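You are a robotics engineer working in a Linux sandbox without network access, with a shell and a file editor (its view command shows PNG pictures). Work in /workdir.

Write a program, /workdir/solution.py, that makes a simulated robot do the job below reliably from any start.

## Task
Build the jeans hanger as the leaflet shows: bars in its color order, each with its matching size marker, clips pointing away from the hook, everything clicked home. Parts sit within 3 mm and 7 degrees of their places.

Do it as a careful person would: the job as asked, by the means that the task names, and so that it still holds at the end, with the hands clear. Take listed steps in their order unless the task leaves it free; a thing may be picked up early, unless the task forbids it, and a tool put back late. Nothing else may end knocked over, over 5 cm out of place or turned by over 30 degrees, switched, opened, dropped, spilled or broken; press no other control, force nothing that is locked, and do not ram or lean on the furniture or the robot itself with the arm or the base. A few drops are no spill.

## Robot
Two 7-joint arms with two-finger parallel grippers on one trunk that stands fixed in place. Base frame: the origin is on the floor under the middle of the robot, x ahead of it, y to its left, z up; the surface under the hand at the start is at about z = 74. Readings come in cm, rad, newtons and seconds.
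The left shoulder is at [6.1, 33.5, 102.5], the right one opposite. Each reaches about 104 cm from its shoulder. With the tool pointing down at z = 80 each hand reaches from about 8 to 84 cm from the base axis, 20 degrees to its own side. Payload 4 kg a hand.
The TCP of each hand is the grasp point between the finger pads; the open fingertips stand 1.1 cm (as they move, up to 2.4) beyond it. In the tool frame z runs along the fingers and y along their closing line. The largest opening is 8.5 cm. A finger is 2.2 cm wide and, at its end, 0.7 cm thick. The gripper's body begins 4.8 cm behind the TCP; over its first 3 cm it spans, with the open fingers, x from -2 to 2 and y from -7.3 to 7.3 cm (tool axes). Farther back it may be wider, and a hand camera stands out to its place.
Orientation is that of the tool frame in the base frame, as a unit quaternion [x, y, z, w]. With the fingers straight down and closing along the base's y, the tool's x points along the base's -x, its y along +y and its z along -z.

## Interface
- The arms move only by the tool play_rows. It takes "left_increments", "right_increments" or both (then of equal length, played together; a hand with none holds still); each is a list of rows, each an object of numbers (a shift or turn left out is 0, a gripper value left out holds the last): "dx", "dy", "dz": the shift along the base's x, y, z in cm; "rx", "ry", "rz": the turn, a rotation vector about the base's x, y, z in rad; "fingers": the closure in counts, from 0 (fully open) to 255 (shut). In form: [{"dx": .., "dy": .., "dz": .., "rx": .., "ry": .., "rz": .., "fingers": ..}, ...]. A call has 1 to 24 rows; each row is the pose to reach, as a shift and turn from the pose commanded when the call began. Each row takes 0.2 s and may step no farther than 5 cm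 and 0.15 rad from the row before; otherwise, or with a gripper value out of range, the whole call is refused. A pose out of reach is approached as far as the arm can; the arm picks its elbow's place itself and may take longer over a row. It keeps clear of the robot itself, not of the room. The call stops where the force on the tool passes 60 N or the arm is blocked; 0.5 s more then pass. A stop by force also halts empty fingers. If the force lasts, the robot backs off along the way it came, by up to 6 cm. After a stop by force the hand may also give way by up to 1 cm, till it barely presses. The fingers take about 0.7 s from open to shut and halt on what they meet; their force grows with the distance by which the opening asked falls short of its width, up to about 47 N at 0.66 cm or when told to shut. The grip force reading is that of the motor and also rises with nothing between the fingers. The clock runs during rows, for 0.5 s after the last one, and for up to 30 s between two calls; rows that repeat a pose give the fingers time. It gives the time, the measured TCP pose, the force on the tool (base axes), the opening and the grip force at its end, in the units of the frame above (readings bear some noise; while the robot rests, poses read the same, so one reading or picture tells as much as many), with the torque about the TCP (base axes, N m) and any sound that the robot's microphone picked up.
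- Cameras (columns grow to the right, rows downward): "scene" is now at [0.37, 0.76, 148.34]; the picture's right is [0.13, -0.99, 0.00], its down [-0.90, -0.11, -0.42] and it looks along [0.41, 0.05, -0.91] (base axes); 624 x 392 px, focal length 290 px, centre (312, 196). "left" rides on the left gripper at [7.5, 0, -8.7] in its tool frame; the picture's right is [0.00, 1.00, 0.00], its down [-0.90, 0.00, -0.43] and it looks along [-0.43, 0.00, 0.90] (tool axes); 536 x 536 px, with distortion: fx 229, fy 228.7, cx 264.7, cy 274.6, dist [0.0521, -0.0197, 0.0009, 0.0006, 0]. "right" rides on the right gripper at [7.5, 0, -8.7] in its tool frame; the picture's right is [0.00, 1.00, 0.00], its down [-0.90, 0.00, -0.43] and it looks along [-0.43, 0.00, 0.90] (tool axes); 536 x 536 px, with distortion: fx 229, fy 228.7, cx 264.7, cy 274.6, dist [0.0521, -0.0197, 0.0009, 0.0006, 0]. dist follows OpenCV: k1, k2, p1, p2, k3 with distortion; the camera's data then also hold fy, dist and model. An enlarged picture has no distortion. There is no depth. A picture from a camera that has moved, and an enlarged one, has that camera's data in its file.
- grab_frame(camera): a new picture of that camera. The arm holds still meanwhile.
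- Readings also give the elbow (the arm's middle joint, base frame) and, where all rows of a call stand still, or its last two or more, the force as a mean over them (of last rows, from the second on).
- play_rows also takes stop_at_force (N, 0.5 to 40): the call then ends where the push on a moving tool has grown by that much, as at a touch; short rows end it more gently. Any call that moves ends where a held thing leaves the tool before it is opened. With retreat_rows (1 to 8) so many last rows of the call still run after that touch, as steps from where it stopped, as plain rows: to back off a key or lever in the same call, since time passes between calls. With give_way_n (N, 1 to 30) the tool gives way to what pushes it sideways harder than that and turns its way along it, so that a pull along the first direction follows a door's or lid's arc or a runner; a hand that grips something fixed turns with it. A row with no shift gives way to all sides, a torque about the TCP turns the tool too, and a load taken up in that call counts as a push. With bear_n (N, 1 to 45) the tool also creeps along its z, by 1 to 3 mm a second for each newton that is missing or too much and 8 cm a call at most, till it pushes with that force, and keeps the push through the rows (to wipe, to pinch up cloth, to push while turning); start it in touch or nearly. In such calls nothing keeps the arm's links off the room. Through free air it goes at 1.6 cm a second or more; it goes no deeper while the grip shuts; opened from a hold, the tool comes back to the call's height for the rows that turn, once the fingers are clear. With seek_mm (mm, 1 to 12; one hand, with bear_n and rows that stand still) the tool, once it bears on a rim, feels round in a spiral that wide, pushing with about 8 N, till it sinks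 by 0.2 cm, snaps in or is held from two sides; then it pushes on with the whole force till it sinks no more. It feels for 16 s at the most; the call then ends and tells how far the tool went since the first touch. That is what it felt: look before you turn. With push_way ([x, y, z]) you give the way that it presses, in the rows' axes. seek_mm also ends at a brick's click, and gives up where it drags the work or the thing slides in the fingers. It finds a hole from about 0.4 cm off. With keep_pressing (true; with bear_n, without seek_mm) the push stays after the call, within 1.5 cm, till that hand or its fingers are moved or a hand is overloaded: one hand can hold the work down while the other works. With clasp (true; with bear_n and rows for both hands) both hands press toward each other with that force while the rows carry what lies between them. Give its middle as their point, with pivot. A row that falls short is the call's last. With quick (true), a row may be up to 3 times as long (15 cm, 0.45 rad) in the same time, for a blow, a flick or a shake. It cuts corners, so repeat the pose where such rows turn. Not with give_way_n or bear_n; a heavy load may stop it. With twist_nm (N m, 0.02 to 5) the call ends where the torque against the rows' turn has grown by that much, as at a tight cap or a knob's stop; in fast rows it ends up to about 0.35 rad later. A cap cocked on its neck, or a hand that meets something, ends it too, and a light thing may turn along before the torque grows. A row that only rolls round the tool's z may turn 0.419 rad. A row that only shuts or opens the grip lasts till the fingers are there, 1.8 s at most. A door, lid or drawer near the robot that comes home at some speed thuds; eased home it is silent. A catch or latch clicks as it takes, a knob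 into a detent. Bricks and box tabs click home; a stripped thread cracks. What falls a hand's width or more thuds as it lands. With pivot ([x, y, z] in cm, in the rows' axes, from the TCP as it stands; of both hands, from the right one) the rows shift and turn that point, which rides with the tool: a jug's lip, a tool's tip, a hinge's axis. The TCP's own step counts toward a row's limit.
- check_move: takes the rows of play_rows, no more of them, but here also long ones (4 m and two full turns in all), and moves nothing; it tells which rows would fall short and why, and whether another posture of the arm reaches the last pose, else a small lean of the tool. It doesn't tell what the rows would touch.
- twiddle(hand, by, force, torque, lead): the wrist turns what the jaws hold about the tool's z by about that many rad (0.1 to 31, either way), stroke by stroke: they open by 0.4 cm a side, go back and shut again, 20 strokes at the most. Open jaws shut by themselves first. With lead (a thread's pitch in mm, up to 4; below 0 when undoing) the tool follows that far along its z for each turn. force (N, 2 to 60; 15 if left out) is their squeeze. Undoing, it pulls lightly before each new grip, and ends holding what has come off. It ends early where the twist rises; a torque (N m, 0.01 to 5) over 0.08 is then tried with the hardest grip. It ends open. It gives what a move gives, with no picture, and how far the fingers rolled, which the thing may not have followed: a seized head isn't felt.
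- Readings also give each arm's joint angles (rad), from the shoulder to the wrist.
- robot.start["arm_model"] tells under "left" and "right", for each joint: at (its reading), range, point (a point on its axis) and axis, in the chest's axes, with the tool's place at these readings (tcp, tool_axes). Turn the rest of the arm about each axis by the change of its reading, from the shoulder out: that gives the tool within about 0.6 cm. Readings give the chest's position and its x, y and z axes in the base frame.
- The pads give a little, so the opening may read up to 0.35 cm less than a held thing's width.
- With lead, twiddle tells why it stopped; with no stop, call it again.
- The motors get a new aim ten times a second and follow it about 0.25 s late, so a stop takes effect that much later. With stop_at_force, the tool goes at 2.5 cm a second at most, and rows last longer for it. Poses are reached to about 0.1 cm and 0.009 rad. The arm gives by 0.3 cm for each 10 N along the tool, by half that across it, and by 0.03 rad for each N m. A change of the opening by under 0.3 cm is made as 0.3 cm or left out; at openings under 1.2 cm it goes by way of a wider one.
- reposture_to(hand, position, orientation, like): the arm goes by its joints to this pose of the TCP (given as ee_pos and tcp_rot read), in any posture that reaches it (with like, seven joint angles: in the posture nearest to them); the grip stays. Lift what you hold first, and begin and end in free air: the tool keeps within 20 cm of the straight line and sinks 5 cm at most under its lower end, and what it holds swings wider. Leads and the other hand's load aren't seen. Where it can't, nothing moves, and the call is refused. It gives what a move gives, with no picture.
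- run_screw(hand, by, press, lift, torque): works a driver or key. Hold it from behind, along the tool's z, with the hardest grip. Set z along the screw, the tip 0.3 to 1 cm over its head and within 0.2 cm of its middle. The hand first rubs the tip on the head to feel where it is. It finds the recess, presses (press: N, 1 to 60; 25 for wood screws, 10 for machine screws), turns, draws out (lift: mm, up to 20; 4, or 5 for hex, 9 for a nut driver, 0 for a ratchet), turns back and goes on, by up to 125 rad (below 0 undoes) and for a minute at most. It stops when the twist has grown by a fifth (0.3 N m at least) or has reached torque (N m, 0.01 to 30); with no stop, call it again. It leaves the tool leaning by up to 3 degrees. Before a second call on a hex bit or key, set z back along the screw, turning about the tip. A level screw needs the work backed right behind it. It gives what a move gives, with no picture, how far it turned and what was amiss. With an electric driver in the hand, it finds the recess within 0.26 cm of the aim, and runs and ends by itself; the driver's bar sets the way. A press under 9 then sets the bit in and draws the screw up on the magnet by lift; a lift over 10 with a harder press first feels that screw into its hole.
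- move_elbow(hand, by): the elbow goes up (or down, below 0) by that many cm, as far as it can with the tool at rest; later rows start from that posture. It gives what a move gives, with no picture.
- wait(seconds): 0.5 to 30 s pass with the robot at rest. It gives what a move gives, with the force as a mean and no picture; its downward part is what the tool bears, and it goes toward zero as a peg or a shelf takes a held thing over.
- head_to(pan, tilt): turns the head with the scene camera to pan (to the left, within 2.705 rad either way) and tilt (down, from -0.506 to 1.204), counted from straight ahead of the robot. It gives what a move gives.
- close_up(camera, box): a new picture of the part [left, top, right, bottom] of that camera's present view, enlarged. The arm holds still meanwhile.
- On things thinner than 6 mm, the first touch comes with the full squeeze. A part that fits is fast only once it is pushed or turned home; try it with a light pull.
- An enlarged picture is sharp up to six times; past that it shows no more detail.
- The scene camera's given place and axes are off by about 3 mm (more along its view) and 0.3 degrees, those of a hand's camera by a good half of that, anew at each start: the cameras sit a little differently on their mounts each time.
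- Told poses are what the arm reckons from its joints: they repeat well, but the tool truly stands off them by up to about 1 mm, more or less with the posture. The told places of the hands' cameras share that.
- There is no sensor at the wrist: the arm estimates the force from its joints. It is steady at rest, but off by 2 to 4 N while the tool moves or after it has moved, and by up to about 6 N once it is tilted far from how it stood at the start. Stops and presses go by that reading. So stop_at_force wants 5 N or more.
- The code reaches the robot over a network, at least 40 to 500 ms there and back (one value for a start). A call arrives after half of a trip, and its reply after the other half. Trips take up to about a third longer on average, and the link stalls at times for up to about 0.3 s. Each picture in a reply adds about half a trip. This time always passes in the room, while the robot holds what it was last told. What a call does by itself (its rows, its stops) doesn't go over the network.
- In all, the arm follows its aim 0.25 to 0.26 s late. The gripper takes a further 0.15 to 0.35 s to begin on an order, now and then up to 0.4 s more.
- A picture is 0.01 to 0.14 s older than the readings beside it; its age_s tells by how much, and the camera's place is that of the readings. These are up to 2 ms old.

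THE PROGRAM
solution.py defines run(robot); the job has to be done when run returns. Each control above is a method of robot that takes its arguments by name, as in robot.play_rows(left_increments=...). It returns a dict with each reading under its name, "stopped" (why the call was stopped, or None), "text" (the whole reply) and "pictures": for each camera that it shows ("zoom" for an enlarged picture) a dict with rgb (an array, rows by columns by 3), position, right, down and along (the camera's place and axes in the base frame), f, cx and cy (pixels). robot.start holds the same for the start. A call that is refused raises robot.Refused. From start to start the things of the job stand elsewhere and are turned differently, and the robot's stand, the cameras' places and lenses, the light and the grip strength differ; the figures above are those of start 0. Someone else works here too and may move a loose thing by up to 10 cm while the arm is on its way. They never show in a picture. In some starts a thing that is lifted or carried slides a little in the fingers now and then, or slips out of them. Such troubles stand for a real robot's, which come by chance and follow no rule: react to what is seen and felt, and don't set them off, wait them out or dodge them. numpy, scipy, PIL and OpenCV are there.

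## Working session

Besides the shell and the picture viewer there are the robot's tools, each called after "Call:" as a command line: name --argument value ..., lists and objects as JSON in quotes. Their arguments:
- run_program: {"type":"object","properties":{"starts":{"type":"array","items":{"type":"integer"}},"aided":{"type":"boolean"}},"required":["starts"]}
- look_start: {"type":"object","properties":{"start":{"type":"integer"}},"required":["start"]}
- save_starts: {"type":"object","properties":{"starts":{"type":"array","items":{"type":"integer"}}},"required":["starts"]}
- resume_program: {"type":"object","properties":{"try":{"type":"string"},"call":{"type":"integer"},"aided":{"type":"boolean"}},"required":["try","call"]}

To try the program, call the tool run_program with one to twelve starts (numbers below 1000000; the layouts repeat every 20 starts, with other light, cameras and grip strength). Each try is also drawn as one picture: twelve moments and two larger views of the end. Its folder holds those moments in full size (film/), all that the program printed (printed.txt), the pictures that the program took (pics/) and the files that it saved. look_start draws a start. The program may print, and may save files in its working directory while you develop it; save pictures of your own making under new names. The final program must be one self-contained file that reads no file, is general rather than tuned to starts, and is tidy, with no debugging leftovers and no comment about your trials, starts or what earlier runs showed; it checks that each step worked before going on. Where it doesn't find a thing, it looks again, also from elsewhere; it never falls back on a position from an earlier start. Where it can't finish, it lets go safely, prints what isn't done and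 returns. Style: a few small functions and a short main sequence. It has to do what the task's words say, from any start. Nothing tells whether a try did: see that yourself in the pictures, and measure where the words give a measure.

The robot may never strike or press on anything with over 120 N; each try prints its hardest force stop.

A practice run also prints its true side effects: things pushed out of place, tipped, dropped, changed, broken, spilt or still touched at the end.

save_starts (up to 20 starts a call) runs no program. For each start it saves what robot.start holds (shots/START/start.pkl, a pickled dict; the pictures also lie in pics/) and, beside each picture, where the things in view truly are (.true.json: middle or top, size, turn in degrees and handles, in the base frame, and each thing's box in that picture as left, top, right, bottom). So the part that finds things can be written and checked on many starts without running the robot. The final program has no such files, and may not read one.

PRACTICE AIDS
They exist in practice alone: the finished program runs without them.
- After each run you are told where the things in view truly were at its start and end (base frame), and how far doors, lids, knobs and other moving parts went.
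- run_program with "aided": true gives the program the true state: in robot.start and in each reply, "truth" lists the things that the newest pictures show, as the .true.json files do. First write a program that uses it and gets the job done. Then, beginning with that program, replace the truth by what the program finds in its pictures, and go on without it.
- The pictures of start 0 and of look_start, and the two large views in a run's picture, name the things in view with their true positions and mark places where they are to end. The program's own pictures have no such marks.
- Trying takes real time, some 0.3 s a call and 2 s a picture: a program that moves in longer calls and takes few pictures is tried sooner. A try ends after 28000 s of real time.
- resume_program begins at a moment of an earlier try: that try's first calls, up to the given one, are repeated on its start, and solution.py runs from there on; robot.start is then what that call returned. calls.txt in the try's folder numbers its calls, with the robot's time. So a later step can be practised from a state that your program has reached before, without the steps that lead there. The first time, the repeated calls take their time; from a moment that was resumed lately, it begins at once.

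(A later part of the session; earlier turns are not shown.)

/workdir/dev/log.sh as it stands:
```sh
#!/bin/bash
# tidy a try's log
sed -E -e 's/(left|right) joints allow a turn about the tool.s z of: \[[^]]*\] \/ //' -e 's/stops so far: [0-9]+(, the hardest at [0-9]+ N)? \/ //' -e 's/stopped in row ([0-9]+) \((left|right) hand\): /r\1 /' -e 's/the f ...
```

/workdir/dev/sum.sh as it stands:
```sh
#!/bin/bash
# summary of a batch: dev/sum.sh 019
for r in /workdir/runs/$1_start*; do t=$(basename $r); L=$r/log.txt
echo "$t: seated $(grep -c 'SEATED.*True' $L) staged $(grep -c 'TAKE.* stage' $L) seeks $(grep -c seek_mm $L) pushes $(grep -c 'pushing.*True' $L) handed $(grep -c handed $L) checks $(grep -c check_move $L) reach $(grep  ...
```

Call:
run_program --starts '[42,47,44,40,43,46,48,50,54,58,59,62]' --aided true

```text
start 42: the program ran to its end; ended at 1287 s after 705 calls; force stops 0; side effects: none; picture: runs/023_start42/film.png
truly, at the start (base frame, cm): hanger frame middle [55.1, -0.6, 75.4], turned -90.0 degrees; hanger hook middle [44.5, 21.1, 75.7], turned -90.0 degrees; pink hanger bar middle [55.1, 34.5, 75.3], turned -90.0 degrees; teal hanger bar middle [61.0, 42.7, 75.3], turned 86.0 degrees; yellow hanger bar middle [55.1, 30.0, 75.3], turned -90.0 degrees; purple hanger bar middle [55.1, 39.0, 75.3], turned -90.0 degrees; hanger clip middle [47.9, -21.3, 75.6], turned 0.0 degrees; hanger clip middle [54.7, -26.4, 75.8], turned -98.0 degrees; hanger clip middle [61.3, -26.4, 75.8], turned -87.0 degrees; hanger clip middle [76.3, -28.5, 75.0], turned 123.0 degrees; hanger clip middle [50.1, -36.1, 75.6], turned 111.0 degrees; hanger clip middle [55.6, -37.1, 75.6], turned -75.0 degrees; hanger clip middle [61.4, -35.4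, 75.8], turned -84.0 degrees; hanger clip middle [72.9, -35.3, 75.4], turned -29.0 degrees; pink size marker middle [42.1, -28.8, 75.7], turned -90.0 degrees; teal size marker middle [43.8, -38.1, 75.7], turned -18.0 degrees
truly, at the end (base frame, cm): hanger frame middle [55.7, -0.9, 75.4], turned -89.0 degrees; hanger hook middle [55.2, 18.4, 76.2], turned -89.0 degrees; pink hanger bar middle [55.5, 6.2, 76.1], turned -89.0 degrees; teal hanger bar middle [55.7, -1.3, 76.1], turned 91.0 degrees; yellow hanger bar middle [55.8, -8.8, 76.1], turned -89.0 degrees; purple hanger bar middle [56.0, -16.2, 76.1], turned -89.0 degrees; hanger clip middle [47.5, -18.1, 76.2], turned -89.0 degrees; hanger clip middle [47.4, -10.6, 76.2], turned -89.0 degrees; hanger clip middle [47.1, 4.4, 76.2], turned -89.0 degrees; hanger clip middle [64.5, -17.8, 76.2], turned -89.0 degrees; hanger clip middle [64.1, 4.7, 76.2], turned -89.0 degrees; hanger clip middle [64.2, -2.8, 76.2], turned -89.0 degrees; hanger clip middle [47.2, -3.1, 76.2], turned -89.0 degrees; hanger clip middle [64.3, -10.3, 76.2], turned -90.0 degrees; pink size marker middle [55.5, 6.2, 76.1], turned -89.0 degrees; teal size marker middle [55.7, -1.3, 76.1], turned -89.0 degrees
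[432] Looking again: the fingers missed the black clip.
[703] The hanger is built.
[705] real 1845 s cpu 112

start 47: the program ran to its end; ended at 1006 s after 670 calls; force stops 0; side effects: none; picture: runs/023_start47/film.png
truly, at the start (base frame, cm): hanger frame middle [50.1, -0.7, 75.4], turned -90.0 degrees; hanger hook middle [39.5, 21.1, 75.7], turned -90.0 degrees; pink hanger bar middle [50.1, 34.5, 75.3], turned -90.0 degrees; teal hanger bar middle [50.1, 43.5, 75.3], turned -90.0 degrees; yellow hanger bar middle [50.1, 30.0, 75.3], turned -90.0 degrees; purple hanger bar middle [50.1, 39.0, 75.3], turned -90.0 degrees; hanger clip middle [34.6, -26.3, 75.6], turned -137.0 degrees; hanger clip middle [50.8, -24.5, 75.6], turned 71.0 degrees; hanger clip middle [56.3, -26.4, 75.8], turned -87.0 degrees; hanger clip middle [63.6, -29.4, 75.6], turned 88.0 degrees; hanger clip middle [43.4, -35.4, 75.8], turned -98.0 degrees; hanger clip middle [52.9, -34.5, 75.6], turned -90.0 degrees; hanger clip middle [58.2, -34.1, 75.6], turned -89.0 degrees; hanger clip middle [64.6, -39.1, 75.6], turned -74.0 degrees; pink size marker middle [32.3, -8.1, 75.4], turned 34.0 degrees; teal size marker middle [40.7, -40.9, 75.7], turned -179.0 degrees
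truly, at the end (base frame, cm): hanger frame middle [49.9, -1.0, 75.4], turned -90.0 degrees; hanger hook middle [49.8, 18.4, 76.2], turned -90.0 degrees; pink hanger bar middle [49.9, 6.2, 76.1], turned -90.0 degrees; teal hanger bar middle [49.9, -1.3, 76.1], turned -90.0 degrees; yellow hanger bar middle [50.0, -8.8, 76.1], turned -90.0 degrees; purple hanger bar middle [50.0, -16.3, 76.1], turned -90.0 degrees; hanger clip middle [58.4, 4.5, 76.2], turned -90.0 degrees; hanger clip middle [41.5, -10.5, 76.2], turned -90.0 degrees; hanger clip middle [41.4, 4.5, 76.2], turned -90.0 degrees; hanger clip middle [41.5, -18.0, 76.2], turned -90.0 degrees; hanger clip middle [41.4, -3.0, 76.2], turned -90.0 degrees; hanger clip middle [58.4, -10.5, 76.2], turned -91.0 degrees; hanger clip middle [58.4, -3.0, 76.2], turned -90.0 degrees; hanger clip middle [58.5, -18.0, 76.2], turned -90.0 degrees; pink size marker middle [49.9, 6.2, 76.1], turned 89.0 degrees; teal size marker middle [49.9, -1.3, 76.1], turned -89.0 degrees
[668] The hanger is built.
[670] real 1590 s cpu 94

start 44: the program ran to its end; ended at 1133 s after 667 calls; force stops 0; side effects: none; picture: runs/023_start44/film.png
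truly, at the start (base frame, cm): hanger frame middle [40.1, -0.6, 75.4], turned -90.0 degrees; hanger hook middle [29.5, 21.1, 75.7], turned -90.0 degrees; pink hanger bar middle [40.1, 34.5, 75.3], turned -90.0 degrees; teal hanger bar middle [44.7, 43.4, 75.3], turned -96.0 degrees; yellow hanger bar middle [34.6, 29.8, 75.3], turned 89.0 degrees; purple hanger bar middle [51.2, 38.6, 75.3], turned -91.0 degrees; hanger clip middle [33.4, -24.9, 75.6], turned -50.0 degrees; hanger clip middle [39.7, -26.4, 75.8], turned -98.0 degrees; hanger clip middle [46.3, -26.4, 75.8], turned -87.0 degrees; hanger clip middle [58.0, -26.0, 75.4], turned -120.0 degrees; hanger clip middle [32.4, -38.7, 75.6], turned -129.0 degrees; hanger clip middle [40.0, -35.4, 75.8], turned -87.0 degrees; hanger clip middle [45.9, -33.6, 75.6], turned -24.0 degrees; hanger clip middle [53.6, -35.7, 75.6], turned 154.0 degrees; pink size marker middle [25.9, -28.1, 75.7], turned 101.0 degrees; teal size marker middle [49.8, -42.0, 75.4], turned -114.0 degrees
truly, at the end (base frame, cm): hanger frame middle [40.0, -1.0, 75.4], turned -90.0 degrees; hanger hook middle [39.9, 18.3, 76.2], turned -90.0 degrees; pink hanger bar middle [40.0, 6.2, 76.1], turned -90.0 degrees; teal hanger bar middle [40.0, -1.3, 76.1], turned -90.0 degrees; yellow hanger bar middle [39.9, -8.8, 76.1], turned 90.0 degrees; purple hanger bar middle [39.9, -16.3, 76.1], turned -90.0 degrees; hanger clip middle [31.4, -18.0, 76.2], turned -90.0 degrees; hanger clip middle [31.4, -3.0, 76.2], turned -91.0 degrees; hanger clip middle [31.4, -10.5, 76.2], turned -90.0 degrees; hanger clip middle [48.5, 4.4, 76.2], turned -91.0 degrees; hanger clip middle [48.4, -18.1, 76.2], turned -90.0 degrees; hanger clip middle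 [31.5, 4.5, 76.2], turned -90.0 degrees; hanger clip middle [48.4, -10.6, 76.2], turned -91.0 degrees; hanger clip middle [48.4, -3.1, 76.2], turned -90.0 degrees; pink size marker middle [40.0, 6.2, 76.1], turned 90.0 degrees; teal size marker middle [40.0, -1.3, 76.1], turned -90.0 degrees
[665] The hanger is built.
[667] real 1601 s cpu 88

start 40: the program ran to its end; ended at 950 s after 655 calls; force stops 0; side effects: none; picture: runs/023_start40/film.png
truly, at the start (base frame, cm): hanger frame middle [45.1, 4.4, 75.4], turned -90.0 degrees; hanger hook middle [34.5, 26.1, 75.7], turned -90.0 degrees; pink hanger bar middle [45.1, 39.5, 75.3], turned -90.0 degrees; teal hanger bar middle [45.1, 48.5, 75.3], turned -90.0 degrees; yellow hanger bar middle [45.1, 35.0, 75.3], turned -90.0 degrees; purple hanger bar middle [45.1, 44.0, 75.3], turned -90.0 degrees; hanger clip middle [38.8, -21.4, 75.8], turned -84.0 degrees; hanger clip middle [44.7, -21.4, 75.8], turned -98.0 degrees; hanger clip middle [53.0, -18.0, 75.6], turned -13.0 degrees; hanger clip middle [63.7, -24.9, 75.3], turned 38.0 degrees; hanger clip middle [38.4, -30.4, 75.8], turned -98.0 degrees; hanger clip middle [47.6, -29.7, 75.6], turned 92.0 degrees; hanger clip middle [51.1, -37.6, 75.0], turned 153.0 degrees; hanger clip middle [59.9, -31.7, 75.6], turned 3.0 degrees; pink size marker middle [30.2, -17.4, 75.7], turned -37.0 degrees; teal size marker middle [34.4, -37.6, 75.0], turned -18.0 degrees
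truly, at the end (base frame, cm): hanger frame middle [45.0, 4.4, 75.4], turned -90.0 degrees; hanger hook middle [44.8, 23.7, 76.2], turned -90.0 degrees; pink hanger bar middle [45.0, 11.5, 76.1], turned -90.0 degrees; teal hanger bar middle [45.0, 4.0, 76.1], turned -90.0 degrees; yellow hanger bar middle [45.1, -3.5, 76.1], turned -90.0 degrees; purple hanger bar middle [45.1, -11.0, 76.1], turned -90.0 degrees; hanger clip middle [36.5, 2.3, 76.2], turned -89.0 degrees; hanger clip middle [36.6, -5.2, 76.2], turned -90.0 degrees; hanger clip middle [53.5, 9.9, 76.2], turned -90.0 degrees; hanger clip middle [53.6, -5.1, 76.2], turned -90.0 degrees; hanger clip middle [36.5, 9.8, 76.2], turned -90.0 degrees; hanger clip middle [36.6, -12.7, 76.2], turned -90.0 degrees; hanger clip middle [53.5, 2.4, 76.2], turned -90.0 degrees; hanger clip middle [53.6, -12.6, 76.2], turned -90.0 degrees; pink size marker middle [45.0, 11.5, 76.1], turned -90.0 degrees; teal size marker middle [45.0, 4.0, 76.1], turned 91.0 degrees
[653] The hanger is built.
[655] real 1424 s cpu 83

start 43: the program ran to its end; ended at 1757 s after 930 calls; force stops 0; side effects: none; picture: runs/023_start43/film.png
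truly, at the start (base frame, cm): hanger frame middle [40.2, 9.2, 75.4], turned -91.0 degrees; hanger hook middle [29.9, 31.0, 75.7], turned -91.0 degrees; pink hanger bar middle [40.7, 44.3, 75.3], turned -91.0 degrees; teal hanger bar middle [40.8, 53.3, 75.3], turned -91.0 degrees; yellow hanger bar middle [40.6, 39.8, 75.3], turned -91.0 degrees; purple hanger bar middle [40.7, 48.8, 75.3], turned -91.0 degrees; hanger clip middle [32.2, -15.1, 75.6], turned -19.0 degrees; hanger clip middle [39.5, -16.6, 75.8], turned -99.0 degrees; hanger clip middle [45.5, -12.3, 75.6], turned 173.0 degrees; hanger clip middle [54.0, -19.8, 75.6], turned 166.0 degrees; hanger clip middle [28.3, -25.8, 75.6], turned -158.0 degrees; hanger clip middle [22.1, -26.5, 75.3], turned 93.0 degrees; hanger clip middle [46.3, -32.1, 75.5], turned 33.0 degrees; hanger clip middle [53.4, -28.1, 75.6], turned -63.0 degrees; pink size marker middle [26.1, -15.1, 75.7], turned -178.0 degrees; teal size marker middle [41.5, -24.0, 75.7], turned 151.0 degrees
truly, at the end (base frame, cm): hanger frame middle [39.9, 9.0, 75.4], turned -91.0 degrees; hanger hook middle [40.3, 28.3, 76.2], turned -91.0 degrees; pink hanger bar middle [40.1, 16.1, 76.1], turned -91.0 degrees; teal hanger bar middle [39.9, 8.6, 76.1], turned -91.0 degrees; yellow hanger bar middle [39.8, 1.1, 76.1], turned -91.0 degrees; purple hanger bar middle [39.6, -6.4, 76.1], turned -91.0 degrees; hanger clip middle [31.0, -7.9, 76.2], turned -92.0 degrees; hanger clip middle [31.6, 14.6, 76.2], turned -91.0 degrees; hanger clip middle [31.2, -0.4, 76.2], turned -91.0 degrees; hanger clip middle [31.4, 7.1, 76.2], turned -91.0 degrees; hanger clip middle [48.4, 6.7, 76.2], turned -91.0 degrees; hanger clip middle [32.5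, -20.7, 77.5], turned 168.0 degrees; hanger clip middle [48.6, 14.2, 76.2], turned -91.0 degrees; hanger clip middle [48.2, -0.8, 76.2], turned -91.0 degrees; pink size marker middle [26.2, -15.1, 75.7], turned -178.0 degrees; teal size marker middle [41.6, -24.0, 75.7], turned 151.0 degrees
[413] Looking again: the right arm was stopped on its way.
[507] Looking again: the black clip slipped out of the fingers.
[621] Looking again: the black clip slipped out of the fingers.
solution.py:1269: UserWarning: Gimbal lock detected. Setting third angle to zero since it is not possible to uniquely determine all angles.
  note('look', part, place, trust, view)
[657] Looking again: the black clip isn't where it was.
[781] Looking again: the fingers missed the black clip.
[928] Not finished: a clip couldn't be fitted. Not fitted: black clip, pink marker, teal marker, yellow marker, purple marker.
[930] real 2425 s cpu 214

start 46: the program ran to its end; ended at 1316 s after 718 calls; force stops 0; side effects: none; picture: runs/023_start46/film.png
truly, at the start (base frame, cm): hanger frame middle [50.1, 4.4, 75.4], turned -90.0 degrees; hanger hook middle [39.5, 26.1, 75.7], turned -90.0 degrees; pink hanger bar middle [50.1, 39.5, 75.3], turned -90.0 degrees; teal hanger bar middle [50.1, 48.5, 75.3], turned -90.0 degrees; yellow hanger bar middle [50.1, 35.0, 75.3], turned -90.0 degrees; purple hanger bar middle [50.1, 44.0, 75.3], turned -90.0 degrees; hanger clip middle [33.2, -25.8, 75.5], turned -179.0 degrees; hanger clip middle [49.7, -21.4, 75.8], turned -98.0 degrees; hanger clip middle [56.3, -21.4, 75.8], turned -87.0 degrees; hanger clip middle [65.6, -18.9, 75.6], turned -75.0 degrees; hanger clip middle [43.4, -30.4, 75.8], turned -98.0 degrees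; hanger clip middle [50.0, -30.4, 75.8], turned -87.0 degrees; hanger clip middle [60.4, -37.1, 75.4], turned 20.0 degrees; hanger clip middle [62.3, -30.4, 75.8], turned -98.0 degrees; pink size marker middle [39.6, -23.4, 75.7], turned -5.0 degrees; teal size marker middle [35.5, -42.1, 75.1], turned -84.0 degrees
truly, at the end (base frame, cm): hanger frame middle [50.0, 3.6, 75.4], turned -90.0 degrees; hanger hook middle [49.8, 22.9, 76.2], turned -90.0 degrees; pink hanger bar middle [50.0, 10.7, 76.1], turned -90.0 degrees; teal hanger bar middle [50.0, 3.2, 76.1], turned -90.0 degrees; yellow hanger bar middle [50.0, -4.3, 76.1], turned -90.0 degrees; purple hanger bar middle [50.0, -11.8, 76.1], turned -90.0 degrees; hanger clip middle [58.5, 1.6, 76.2], turned -91.0 degrees; hanger clip middle [41.5, -13.5, 76.2], turned -90.0 degrees; hanger clip middle [41.5, 1.5, 76.2], turned -90.0 degrees; hanger clip middle [57.4, -31.7, 75.6], turned -148.0 degrees; hanger clip middle [41.5, -6.0, 76.2], turned -90.0 degrees; hanger clip middle [41.5, 9.0, 76.2], turned -90.0 degrees; hanger clip middle [58.5, -5.9, 76.2], turned -90.0 degrees; hanger clip middle [58.5, 9.1, 76.2], turned -90.0 degrees; pink size marker middle [39.7, -23.4, 75.7], turned -5.0 degrees; teal size marker middle [35.5, -42.1, 75.1], turned -84.0 degrees
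[69] Looking again: the fingers missed the black hook.
[436] Looking again: the black clip slipped out of the fingers.
[665] Looking again: the black clip slipped out of the fingers.
[716] Not finished: a clip couldn't be fitted. Not fitted: black clip, pink marker, teal marker, yellow marker, purple marker.
[718] real 1793 s cpu 135

start 48: the program ran to its end; ended at 1217 s after 669 calls; force stops 0; side effects: none; picture: runs/023_start48/film.png
truly, at the start (base frame, cm): hanger frame middle [50.1, 14.3, 75.4], turned -90.0 degrees; hanger hook middle [39.5, 36.1, 75.7], turned -90.0 degrees; pink hanger bar middle [50.1, 49.5, 75.3], turned -90.0 degrees; teal hanger bar middle [50.1, 58.5, 75.3], turned -90.0 degrees; yellow hanger bar middle [50.1, 45.0, 75.3], turned -90.0 degrees; purple hanger bar middle [50.1, 54.0, 75.3], turned -90.0 degrees; hanger clip middle [72.8, -12.6, 75.0], turned 121.0 degrees; hanger clip middle [49.7, -11.4, 75.8], turned -98.0 degrees; hanger clip middle [56.3, -11.4, 75.8], turned -87.0 degrees; hanger clip middle [62.7, -11.4, 75.8], turned -84.0 degrees; hanger clip middle [45.2, -22.4, 75.6], turned -65.0 degrees; hanger clip middle [50.0, -20.4, 75.8], turned -87.0 degrees; hanger clip middle [56.4, -20.4, 75.8], turned -84.0 degrees; hanger clip middle [68.0, -22.1, 75.4], turned -18.0 degrees; pink size marker middle [41.8, -8.5, 75.7], turned -77.0 degrees; teal size marker middle [39.0, -24.3, 75.7], turned -110.0 degrees
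truly, at the end (base frame, cm): hanger frame middle [50.1, 14.1, 75.4], turned -90.0 degrees; hanger hook middle [49.8, 33.4, 76.2], turned -90.0 degrees; pink hanger bar middle [50.1, 21.2, 76.1], turned -90.0 degrees; teal hanger bar middle [50.1, 13.7, 76.1], turned 90.0 degrees; yellow hanger bar middle [50.2, 6.2, 76.1], turned -90.0 degrees; purple hanger bar middle [50.2, -1.3, 76.1], turned -90.0 degrees; hanger clip middle [58.7, 4.6, 76.2], turned -90.0 degrees; hanger clip middle [41.6, 19.5, 76.2], turned -89.0 degrees; hanger clip middle [58.6, 19.6, 76.2], turned -89.0 degrees; hanger clip middle [41.8, -3.0, 76.2], turned -90.0 degrees; hanger clip middle [58.6, 12.1, 76.2], turned -90.0 degrees; hanger clip middle [41.7, 4.5, 76.2], turned -89.0 degrees; hanger clip middle [41.6, 12.0, 76.2], turned -89.0 degrees; hanger clip middle [58.7, -2.9, 76.2], turned -90.0 degrees; pink size marker middle [50.1, 21.2, 76.1], turned -89.0 degrees; teal size marker middle [50.1, 13.7, 76.1], turned -90.0 degrees
[136] Looking again: the teal bar slipped out of the fingers.
[667] The hanger is built.
[669] real 1619 s cpu 105

start 50: the program ran to its end; ended at 1036 s after 678 calls; force stops 0; side effects: none; picture: runs/023_start50/film.png
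truly, at the start (base frame, cm): hanger frame middle [50.1, 9.4, 75.4], turned -90.0 degrees; hanger hook middle [39.4, 31.1, 75.7], turned -90.0 degrees; pink hanger bar middle [50.1, 44.5, 75.3], turned -90.0 degrees; teal hanger bar middle [50.1, 53.5, 75.3], turned -90.0 degrees; yellow hanger bar middle [50.1, 40.0, 75.3], turned -90.0 degrees; purple hanger bar middle [50.1, 49.0, 75.3], turned -90.0 degrees; hanger clip middle [68.7, -13.4, 75.3], turned 54.0 degrees; hanger clip middle [50.4, -18.0, 75.6], turned -10.0 degrees; hanger clip middle [56.3, -16.4, 75.8], turned -87.0 degrees; hanger clip middle [60.7, -15.6, 75.6], turned -78.0 degrees; hanger clip middle [44.3, -25.3, 75.6], turned 88.0 degrees; hanger clip middle [50.0, -25.4, 75.8], turned -87.0 degrees; hanger clip middle [56.4, -25.4, 75.8], turned -84.0 degrees; hanger clip middle [63.3, -30.2, 75.6], turned -47.0 degrees; pink size marker middle [42.5, -18.5, 75.7], turned 69.0 degrees; teal size marker middle [34.1, -28.7, 75.7], turned -42.0 degrees
truly, at the end (base frame, cm): hanger frame middle [50.8, 9.6, 75.4], turned -88.0 degrees; hanger hook middle [50.1, 28.9, 76.2], turned -88.0 degrees; pink hanger bar middle [50.6, 16.7, 76.1], turned -88.0 degrees; teal hanger bar middle [50.8, 9.2, 76.1], turned -88.0 degrees; yellow hanger bar middle [51.0, 1.8, 76.1], turned -88.0 degrees; purple hanger bar middle [51.2, -5.7, 76.1], turned -88.0 degrees; hanger clip middle [59.8, -7.2, 76.2], turned -88.0 degrees; hanger clip middle [59.1, 15.3, 76.2], turned -90.0 degrees; hanger clip middle [42.6, -0.2, 76.2], turned -88.0 degrees; hanger clip middle [59.3, 7.8, 76.2], turned -88.0 degrees; hanger clip middle [42.8, -7.7, 76.2], turned -89.0 degrees; hanger clip middle [42.3, 7.3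, 76.2], turned -89.0 degrees; hanger clip middle [42.1, 14.8, 76.2], turned -89.0 degrees; hanger clip middle [59.5, 0.3, 76.2], turned -88.0 degrees; pink size marker middle [50.6, 16.7, 76.1], turned 92.0 degrees; teal size marker middle [50.8, 9.2, 76.1], turned -88.0 degrees
[676] The hanger is built.
[678] real 1506 s cpu 87

start 54: the program ran to its end; ended at 1212 s after 743 calls; force stops 0; side effects: none; picture: runs/023_start54/film.png
truly, at the start (base frame, cm): hanger frame middle [40.1, 4.3, 75.4], turned -90.0 degrees; hanger hook middle [29.5, 26.1, 75.7], turned -90.0 degrees; pink hanger bar middle [37.3, 38.1, 75.3], turned 90.0 degrees; teal hanger bar middle [40.1, 48.5, 75.3], turned -90.0 degrees; yellow hanger bar middle [40.1, 35.0, 75.3], turned -90.0 degrees; purple hanger bar middle [40.1, 44.0, 75.3], turned -90.0 degrees; hanger clip middle [63.6, -20.8, 75.0], turned 43.0 degrees; hanger clip middle [36.9, -18.2, 75.6], turned -99.0 degrees; hanger clip middle [46.4, -24.1, 75.6], turned -147.0 degrees; hanger clip middle [54.4, -20.2, 75.6], turned -111.0 degrees; hanger clip middle [34.2, -28.2, 75.6], turned -146.0 degrees; hanger clip middle [42.2, -29.7, 75.6], turned 11.0 degrees; hanger clip middle [44.5, -35.7, 75.6], turned -2.0 degrees; hanger clip middle [56.2, -30.0, 75.6], turned -130.0 degrees; pink size marker middle [27.2, -16.7, 75.7], turned -76.0 degrees; teal size marker middle [35.8, -36.6, 75.4], turned 135.0 degrees
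truly, at the end (base frame, cm): hanger frame middle [40.1, 4.0, 75.4], turned -91.0 degrees; hanger hook middle [40.2, 23.3, 76.2], turned -91.0 degrees; pink hanger bar middle [40.2, 11.1, 76.1], turned 89.0 degrees; teal hanger bar middle [40.1, 3.6, 76.1], turned -91.0 degrees; yellow hanger bar middle [40.0, -3.9, 76.1], turned -91.0 degrees; purple hanger bar middle [39.9, -11.4, 76.1], turned -91.0 degrees; hanger clip middle [31.4, -13.0, 76.2], turned -90.0 degrees; hanger clip middle [48.5, -5.7, 76.2], turned -91.0 degrees; hanger clip middle [31.5, -5.5, 76.2], turned -90.0 degrees; hanger clip middle [48.7, 9.3, 76.2], turned -90.0 degrees; hanger clip middle [48.4, -13.2, 76.2], turned -91.0 degrees; hanger clip middle [31.6, 2.0, 76.2], turned -91.0 degrees; hanger clip middle [31.7, 9.5, 76.2], turned -91.0 degrees; hanger clip middle [48.6, 1.8, 76.2], turned -91.0 degrees; pink size marker middle [40.2, 11.1, 76.1], turned -90.0 degrees; teal size marker middle [40.1, 3.6, 76.1], turned 89.0 degrees
[741] The hanger is built.
[743] real 1735 s cpu 132

start 58: the program ran to its end; ended at 1485 s after 812 calls; force stops 0; side effects: none; picture: runs/023_start58/film.png
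truly, at the start (base frame, cm): hanger frame middle [45.1, 9.4, 75.4], turned -90.0 degrees; hanger hook middle [34.4, 31.1, 75.7], turned -90.0 degrees; pink hanger bar middle [45.1, 44.5, 75.3], turned -90.0 degrees; teal hanger bar middle [45.1, 53.5, 75.3], turned -90.0 degrees; yellow hanger bar middle [45.1, 40.0, 75.3], turned -90.0 degrees; purple hanger bar middle [45.1, 49.0, 75.3], turned -90.0 degrees; hanger clip middle [38.8, -16.4, 75.8], turned -84.0 degrees; hanger clip middle [44.3, -12.1, 75.6], turned -38.0 degrees; hanger clip middle [51.3, -16.4, 75.8], turned -87.0 degrees; hanger clip middle [64.0, -14.7, 75.0], turned 90.0 degrees; hanger clip middle [35.1, -30.0, 75.6], turned 104.0 degrees; hanger clip middle [45.0, -25.4, 75.8], turned -87.0 degrees; hanger clip middle [54.6, -31.8, 75.5], turned 91.0 degrees; hanger clip middle [62.5, -30.0, 75.5], turned -170.0 degrees; pink size marker middle [32.0, -22.8, 75.7], turned 148.0 degrees; teal size marker middle [49.1, -32.3, 75.4], turned -21.0 degrees
truly, at the end (base frame, cm): hanger frame middle [45.2, 8.9, 75.4], turned -90.0 degrees; hanger hook middle [45.0, 28.3, 76.2], turned -90.0 degrees; pink hanger bar middle [45.2, 16.1, 76.1], turned -90.0 degrees; teal hanger bar middle [45.2, 8.6, 76.1], turned -90.0 degrees; yellow hanger bar middle [45.2, 1.1, 76.1], turned -90.0 degrees; purple hanger bar middle [45.2, -6.4, 76.1], turned -90.0 degrees; hanger clip middle [36.7, -0.6, 76.2], turned -90.0 degrees; hanger clip middle [36.7, -8.1, 76.2], turned -90.0 degrees; hanger clip middle [36.7, 6.9, 76.2], turned -90.0 degrees; hanger clip middle [53.7, -8.1, 76.2], turned -90.0 degrees; hanger clip middle [53.7, 6.9, 76.2], turned -90.0 degrees; hanger clip middle [36.7,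 14.4, 76.2], turned -90.0 degrees; hanger clip middle [53.7, -0.6, 76.2], turned -90.0 degrees; hanger clip middle [53.7, 14.4, 76.2], turned -90.0 degrees; pink size marker middle [45.2, 16.1, 76.1], turned -90.0 degrees; teal size marker middle [45.2, 8.6, 76.1], turned -90.0 degrees
[180] Looking again: the yellow bar slipped out of the fingers.
[412] Looking again: the black clip isn't where it was.
solution.py:1269: UserWarning: Gimbal lock detected. Setting third angle to zero since it is not possible to uniquely determine all angles.
  note('look', part, place, trust, view)
[810] The hanger is built.
[812] real 2000 s cpu 131

start 59: the program ran to its end; ended at 994 s after 637 calls; force stops 0; side effects: none; picture: runs/023_start59/film.png
truly, at the start (base frame, cm): hanger frame middle [40.1, 9.4, 75.4], turned -90.0 degrees; hanger hook middle [29.4, 31.1, 75.7], turned -90.0 degrees; pink hanger bar middle [40.1, 44.5, 75.3], turned -90.0 degrees; teal hanger bar middle [40.1, 53.5, 75.3], turned -90.0 degrees; yellow hanger bar middle [40.1, 40.0, 75.3], turned -90.0 degrees; purple hanger bar middle [40.1, 49.0, 75.3], turned -90.0 degrees; hanger clip middle [32.1, -14.1, 75.6], turned -63.0 degrees; hanger clip middle [39.7, -16.4, 75.8], turned -98.0 degrees; hanger clip middle [44.8, -14.4, 75.6], turned 81.0 degrees; hanger clip middle [27.2, -14.0, 75.6], turned 79.0 degrees; hanger clip middle [34.8, -30.4, 75.6], turned 130.0 degrees; hanger clip middle [40.0, -25.4, 75.8], turned -87.0 degrees; hanger clip middle [45.3, -24.1, 75.6], turned -27.0 degrees; hanger clip middle [52.3, -25.4, 75.8], turned -98.0 degrees; pink size marker middle [32.2, -19.8, 75.7], turned 6.0 degrees; teal size marker middle [27.1, -28.4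, 75.7], turned -90.0 degrees
truly, at the end (base frame, cm): hanger frame middle [40.1, 9.7, 75.4], turned -90.0 degrees; hanger hook middle [40.0, 29.0, 76.2], turned -90.0 degrees; pink hanger bar middle [40.1, 16.8, 76.1], turned -90.0 degrees; teal hanger bar middle [40.1, 9.3, 76.1], turned -90.0 degrees; yellow hanger bar middle [40.0, 1.8, 76.1], turned -90.0 degrees; purple hanger bar middle [40.0, -5.7, 76.1], turned -90.0 degrees; hanger clip middle [48.5, -7.4, 76.2], turned -91.0 degrees; hanger clip middle [31.6, 15.2, 76.2], turned -90.0 degrees; hanger clip middle [31.5, -7.3, 76.2], turned -90.0 degrees; hanger clip middle [48.6, 15.1, 76.2], turned -90.0 degrees; hanger clip middle [48.6, 7.6, 76.2], turned -90.0 degrees; hanger clip middle [31.6, 7.7, 76.2], turned -90.0 degrees; hanger clip middle [48.5, 0.1, 76.2], turned -91.0 degrees; hanger clip middle [31.5, 0.2, 76.2], turned -90.0 degrees; pink size marker middle [40.1, 16.8, 76.1], turned -90.0 degrees; teal size marker middle [40.1, 9.3, 76.1], turned -91.0 degrees
[635] The hanger is built.
[637] real 1504 s cpu 95

start 62: the program ran to its end; ended at 1059 s after 658 calls; force stops 0; side effects: none; picture: runs/023_start62/film.png
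truly, at the start (base frame, cm): hanger frame middle [55.1, -0.6, 75.4], turned -90.0 degrees; hanger hook middle [44.5, 21.1, 75.7], turned -90.0 degrees; pink hanger bar middle [55.1, 34.5, 75.3], turned -90.0 degrees; teal hanger bar middle [61.0, 42.7, 75.3], turned 86.0 degrees; yellow hanger bar middle [55.1, 30.0, 75.3], turned -90.0 degrees; purple hanger bar middle [55.1, 39.0, 75.3], turned -90.0 degrees; hanger clip middle [47.9, -21.3, 75.6], turned 0.0 degrees; hanger clip middle [54.7, -26.4, 75.8], turned -98.0 degrees; hanger clip middle [61.3, -26.4, 75.8], turned -87.0 degrees; hanger clip middle [76.3, -28.5, 75.0], turned 123.0 degrees; hanger clip middle [50.1, -36.1, 75.6], turned 111.0 degrees; hanger clip middle [55.6, -37.1, 75.6], turned -75.0 degrees; hanger clip middle [61.4, -35.4, 75.8], turned -84.0 degrees; hanger clip middle [72.9, -35.3, 75.4], turned -29.0 degrees; pink size marker middle [42.1, -28.8, 75.7], turned -90.0 degrees; teal size marker middle [43.8, -38.1, 75.7], turned -18.0 degrees
truly, at the end (base frame, cm): hanger frame middle [55.2, -0.6, 75.4], turned -90.0 degrees; hanger hook middle [55.0, 18.7, 76.2], turned -90.0 degrees; pink hanger bar middle [55.2, 6.5, 76.1], turned -90.0 degrees; teal hanger bar middle [55.2, -1.0, 76.1], turned 90.0 degrees; yellow hanger bar middle [55.3, -8.5, 76.1], turned -90.0 degrees; purple hanger bar middle [55.3, -16.0, 76.1], turned -90.0 degrees; hanger clip middle [46.8, -17.7, 76.2], turned -89.0 degrees; hanger clip middle [46.8, -10.2, 76.2], turned -90.0 degrees; hanger clip middle [46.7, 4.8, 76.2], turned -90.0 degrees; hanger clip middle [63.8, -17.6, 76.2], turned -90.0 degrees; hanger clip middle [63.7, 4.9, 76.2], turned -90.0 degrees; hanger clip middle [63.7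, -2.6, 76.2], turned -90.0 degrees; hanger clip middle [46.7, -2.7, 76.2], turned -90.0 degrees; hanger clip middle [63.8, -10.1, 76.2], turned -90.0 degrees; pink size marker middle [55.2, 6.5, 76.1], turned -89.0 degrees; teal size marker middle [55.2, -1.0, 76.1], turned -90.0 degrees
[656] The hanger is built.
[658] real 1494 s cpu 108
```

```bash
cd /workdir && dev/sum.sh 023 && dev/log.sh 023_start46 | awk -F'[][ ]' '$2>=600' | cut -c1-210
```

```text
023_start40: seated 17 staged 8 seeks 4 pushes 3 handed 0 checks 0 reach 0 maxq1 1.52 minq2 0.29
023_start42: seated 17 staged 9 seeks 1 pushes 4 handed 0 checks 1 reach 0 maxq1 1.37 minq2 0.32
023_start43: seated 12 staged 21 seeks 3 pushes 3 handed 0 checks 18 reach 0 maxq1 1.66 minq2 0.31
023_start44: seated 17 staged 7 seeks 5 pushes 3 handed 0 checks 4 reach 0 maxq1 1.59 minq2 0.33
023_start46: seated 12 staged 17 seeks 4 pushes 2 handed 0 checks 0 reach 0 maxq1 1.33 minq2 0.32
023_start47: seated 17 staged 10 seeks 5 pushes 2 handed 0 checks 2 reach 0 maxq1 1.59 minq2 0.33
023_start48: seated 17 staged 7 seeks 4 pushes 1 handed 0 checks 3 reach 0 maxq1 1.48 minq2 0.32
023_start50: seated 17 staged 8 seeks 6 pushes 3 handed 0 checks 3 reach 0 maxq1 1.42 minq2 0.32
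023_start54: seated 17 staged 9 seeks 0 pushes 3 handed 2 checks 18 reach 0 maxq1 1.56 minq2 0.33
023_start58: seated 17 staged 13 seeks 1 pushes 4 handed 0 checks 1 reach 0 maxq1 1.74 minq2 0.33
023_start59: seated 17 staged 7 seeks 2 pushes 1 handed 0 checks 1 reach 0 maxq1 1.71 minq2 0.33
023_start62: seated 17 staged 8 seeks 1 pushes 2 handed 0 checks 5 reach 0 maxq1 1.41 minq2 0.33
[601 1076s] look black clip 1.74 [ 58.98 -29.93 77.23 178.95 16.05 -3.03] err [-0.02 -0.02 0.01] yaw -0 tilt 164/164
[605 1084s] look black clip 1.69 [ 59.03 -29.93 77.23 179.9 16.67 -3.15] err [ 0.01 -0. -0.01] yaw -0 tilt 163/164
[606 1084s] TAKE black clip right stage cost 1.0 w 2.0 o 3.2 -24 58 [ 59.85 -29.97 77.66] [ 58.09 -29.11 77.7 ]
[619 1109s] look black clip 1.78 [ 61.6 -30.75 77.23 179.78 17. -25.15] err [ 0.05 0.01 -0.01] yaw -0 tilt 163/164
[622 1113s] look black clip 1.71 [ 61.59 -30.74 77.21 179.85 14.62 -25.17] err [ 0.11 -0.02 0.02] yaw -0 tilt 165/164
[623 1113s] TAKE black clip right stage cost 0.6 w 2.0 o 3.2 20 20 [ 60.99 -30.46 77.69] [ 57.99 -29.93 77.84]
[637 1140s] look black clip 1.75 [ 58.58 -29.92 77.22 179.07 15.93 -3.11] err [-0.01 -0.01 -0. ] yaw -0 tilt 164/164
[641 1148s] look black clip 1.68 [ 58.65 -29.89 77.21 179.52 15.8 -3.35] err [ 0.06 0.02 -0.01] yaw -0 tilt 164/164
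[642 1148s] TAKE black clip right stage cost 3.5 w 2.0 o 3.2 -24 58 [ 59.57 -29.94 77.82] [ 57.95 -29.05 77.8 ]
[655 1172s] look black clip 1.79 [ 61.55 -30.7 77.25 179.88 16.96 -25.48] err [ 0.1 -0.05 0.01] yaw -0 tilt 163/164
[659 1182s] look black clip 1.73 [ 61.52 -30.72 77.22 -179.65 16.16 -25.43] err [ 0.09 -0.07 -0.01] yaw -0 tilt 164/164
[660 1182s] TAKE black clip right stage cost 2.1 w 2.0 o 3.2 0 -12 [ 61.51 -30.72 77.63] [ 61.68 -29.72 77.66]
[665 1193s] right {} z 82.69 f -2 gap 0.00 r3 the held thing left the tool; the commanded pose is now the
[665 1193s] Looking again: the black clip slipped out of the fingers.
[670 1206s] frame 0.91 [ 50.07 3.6 74.68 -0.01 0.01 -89.9 ] err [0.07 0. 0.08] yaw 0 tilt 0/0
[675 1206s] search yellow marker 0.67 [ 55.27 -49.7 75.78] 0.78
[681 1230s] look black clip 1.78 [ 61.28 -30.51 77.26 178.56 16.2 -25.85] err [ 0.03 -0.01 0.04] yaw 0 tilt 164/164
[685 1241s] look black clip 1.65 [ 61.35 -30.56 77.33 179.8 16.81 -25.55] err [ 0.1 -0.02 0.09] yaw 0 tilt 163/164
[686 1241s] TAKE black clip right stage cost 3.2 w 2.0 o 3.2 0 -12 [ 63.19 -31.44 77.53] [ 59.64 -30.06 77.84]
[701 1277s] look black clip 1.76 [ 61.13 -29.96 77.25 -179.17 16.4 -170.77] err [ 0.06 -0.08 0.02] yaw 0 tilt 164/164
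[705 1287s] look black clip 1.81 [ 61.15 -29.94 77.33 -179.93 17.02 -170.71] err [ 0.09 -0.05 0.08] yaw 0 tilt 163/164
[706 1287s] TAKE black clip right stage cost 4.7 w 2.0 o 3.2 58 -24 [ 58.82 -30.32 77.36] [ 61.28 -29.19 79.18]
[716 1307s] Not finished: a clip couldn't be fitted. Not fitted: black clip, pink marker, teal marker, yellow marker, purple marker.
[718 1316s] real 1793 s cpu 135
```

```bash
cd /workdir && dev/log.sh 023_start43 | awk -F'[][ ]' '$2>=760' | cut -c1-210
```

```text
[775 1439s] look black clip 1.37 [ 33.33 -26.23 75.9 101.62 -90. 0. ] err [-0.23 0.4 2. ] yaw -101 tilt 90/164
[776 1439s] TAKE black clip right stage cost 0.2 w 2.0 o 3.2 58 -24 [ 33.89 -28.95 79.39] [ 34.69 -20.92 78.13]
[781 1447s] Looking again: the fingers missed the black clip.
[786 1460s] frame 0.89 [ 39.99 8.99 74.66 0.02 0.04 -91.42] err [ 0.09 -0.01 0.06] yaw -0 tilt 0/0
[791 1460s] search yellow marker 0.67 [ 45.06 -44.76 75.77] 0.73
[797 1482s] look black clip 1.68 [ 33.6 -26.56 77.2 -179.98 17.42 -80.68] err [ 0. -0.01 -0.06] yaw 0 tilt 163/164
[798 1482s] TAKE black clip right stage cost 1.6 w 2.0 o 3.2 -12 0 [ 33.65 -26.91 77.57] [ 33.57 -22.04 77.66]
[811 1505s] look black clip 1.69 [ 33.55 -22.34 77.23 178.76 16.02 -98.5 ] err [ 0.03 -0.02 0.01] yaw 0 tilt 164/164
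[815 1513s] look black clip 1.75 [ 33.49 -22.36 77.24 -179.93 16.57 -98.66] err [-0.01 -0.04 0. ] yaw 0 tilt 163/164
[816 1513s] check_move: right hand would fall short: row 12, 13, 14, 15 (row 12: joint 6, 7 at its end (1 is at the shoulder); short by 0.7 cm and 0.367 rad; another posture of the arm reaches t
[817 1513s] TAKE black clip right stage cost 4.0 w 2.0 o 3.2 58 -24 [ 33.13 -24.71 77.27] [ 34.21 -24.55 79.16]
[834 1553s] look black clip 1.19 [ 30.88 -20.12 75.79 125.74 -90. 0. ] err [-0.02 -0.19 1.89] yaw -118 tilt 90/164
[837 1558s] look black clip 1.78 [ 32.31 -21.97 77.16 -179.95 16.3 125.52] err [-0.04 -0.01 -0.07] yaw -0 tilt 164/164
[838 1558s] TAKE black clip right stage cost 2.8 w 2.0 o 3.2 -24 58 [ 31.78 -21.22 77.77] [ 32.02 -23.91 77.79]
[853 1588s] look black clip 1.65 [ 31.39 -20.29 76.97 179.81 17.4 98.58] err [ 0. -0.24 -0.29] yaw -0 tilt 163/164
[857 1598s] look black clip 1.83 [ 31.39 -20.01 77.16 179.78 15.81 98.85] err [-0.01 0.09 -0.06] yaw -0 tilt 164/164
[858 1598s] check_move: right hand would fall short: row 6, 7, 8, 9, 10, 11 (row 6: joint 6, 7 at its end (1 is at the shoulder); short by 0.1 cm and 0.367 rad; another posture of the arm reache
[859 1598s] check_move: right hand would fall short: row 6, 7, 8, 9, 10, 11, 15, 16, 17, 18 (row 6: joint 6, 7 at its end (1 is at the shoulder); short by 0.1 cm and 0.367 rad; another posture o
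[860 1598s] check_move: right hand would fall short: row 6, 7, 8, 9, 10, 11 (row 6: joint 6, 7 at its end (1 is at the shoulder); short by 0.3 cm and 0.471 rad; another posture of the arm reache
[861 1598s] check_move: right hand would fall short: row 6, 7, 8, 9, 10, 11, 16, 17, 18 (row 6: joint 6, 7 at its end (1 is at the shoulder); short by 0.3 cm and 0.471 rad; another posture of th
[865 1619s] TAKE black clip left stage cost 4.7 w 2.0 o 3.2 -24 58 [ 31.24 -19.09 77.77] [ 32.13 -19.75 77.79]
[884 1670s] look black clip 1.74 [ 34.34 -23.23 77.24 -179.89 16.85 -57.37] err [ 0.04 -0.01 -0. ] yaw -0 tilt 163/164
[885 1670s] TAKE black clip right stage cost 0.7 w 2.0 o 3.2 -24 58 [ 34.78 -23.92 77.67] [ 32.01 -20.01 77.69]
[900 1698s] look black clip 1.69 [ 34.45 -23.12 77.25 179.95 16.79 -51.27] err [ 0.05 -0.02 0.01] yaw -0 tilt 163/164
[901 1698s] TAKE black clip right stage cost 2.1 w 2.0 o 3.2 -24 58 [ 36.37 -25.52 77.68] [ 32.29 -21.87 79.92]
[909 1714s] right {'stop_at_force': 6} z 80.16 f 3 gap 2.01 r9 touch
[917 1727s] look black clip 1.71 [ 34.17 -24.51 77.22 -179.94 17.14 -54.16] err [ 0.02 -0.04 -0.02] yaw -0 tilt 163/164
[918 1727s] TAKE black clip right stage cost 0.7 w 2.0 o 3.2 -24 58 [ 34.65 -25.17 77.65] [ 32.01 -20.01 77.69]
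[928 1746s] Not finished: a clip couldn't be fitted. Not fitted: black clip, pink marker, teal marker, yellow marker, purple marker.
[930 1757s] real 2425 s cpu 214
```

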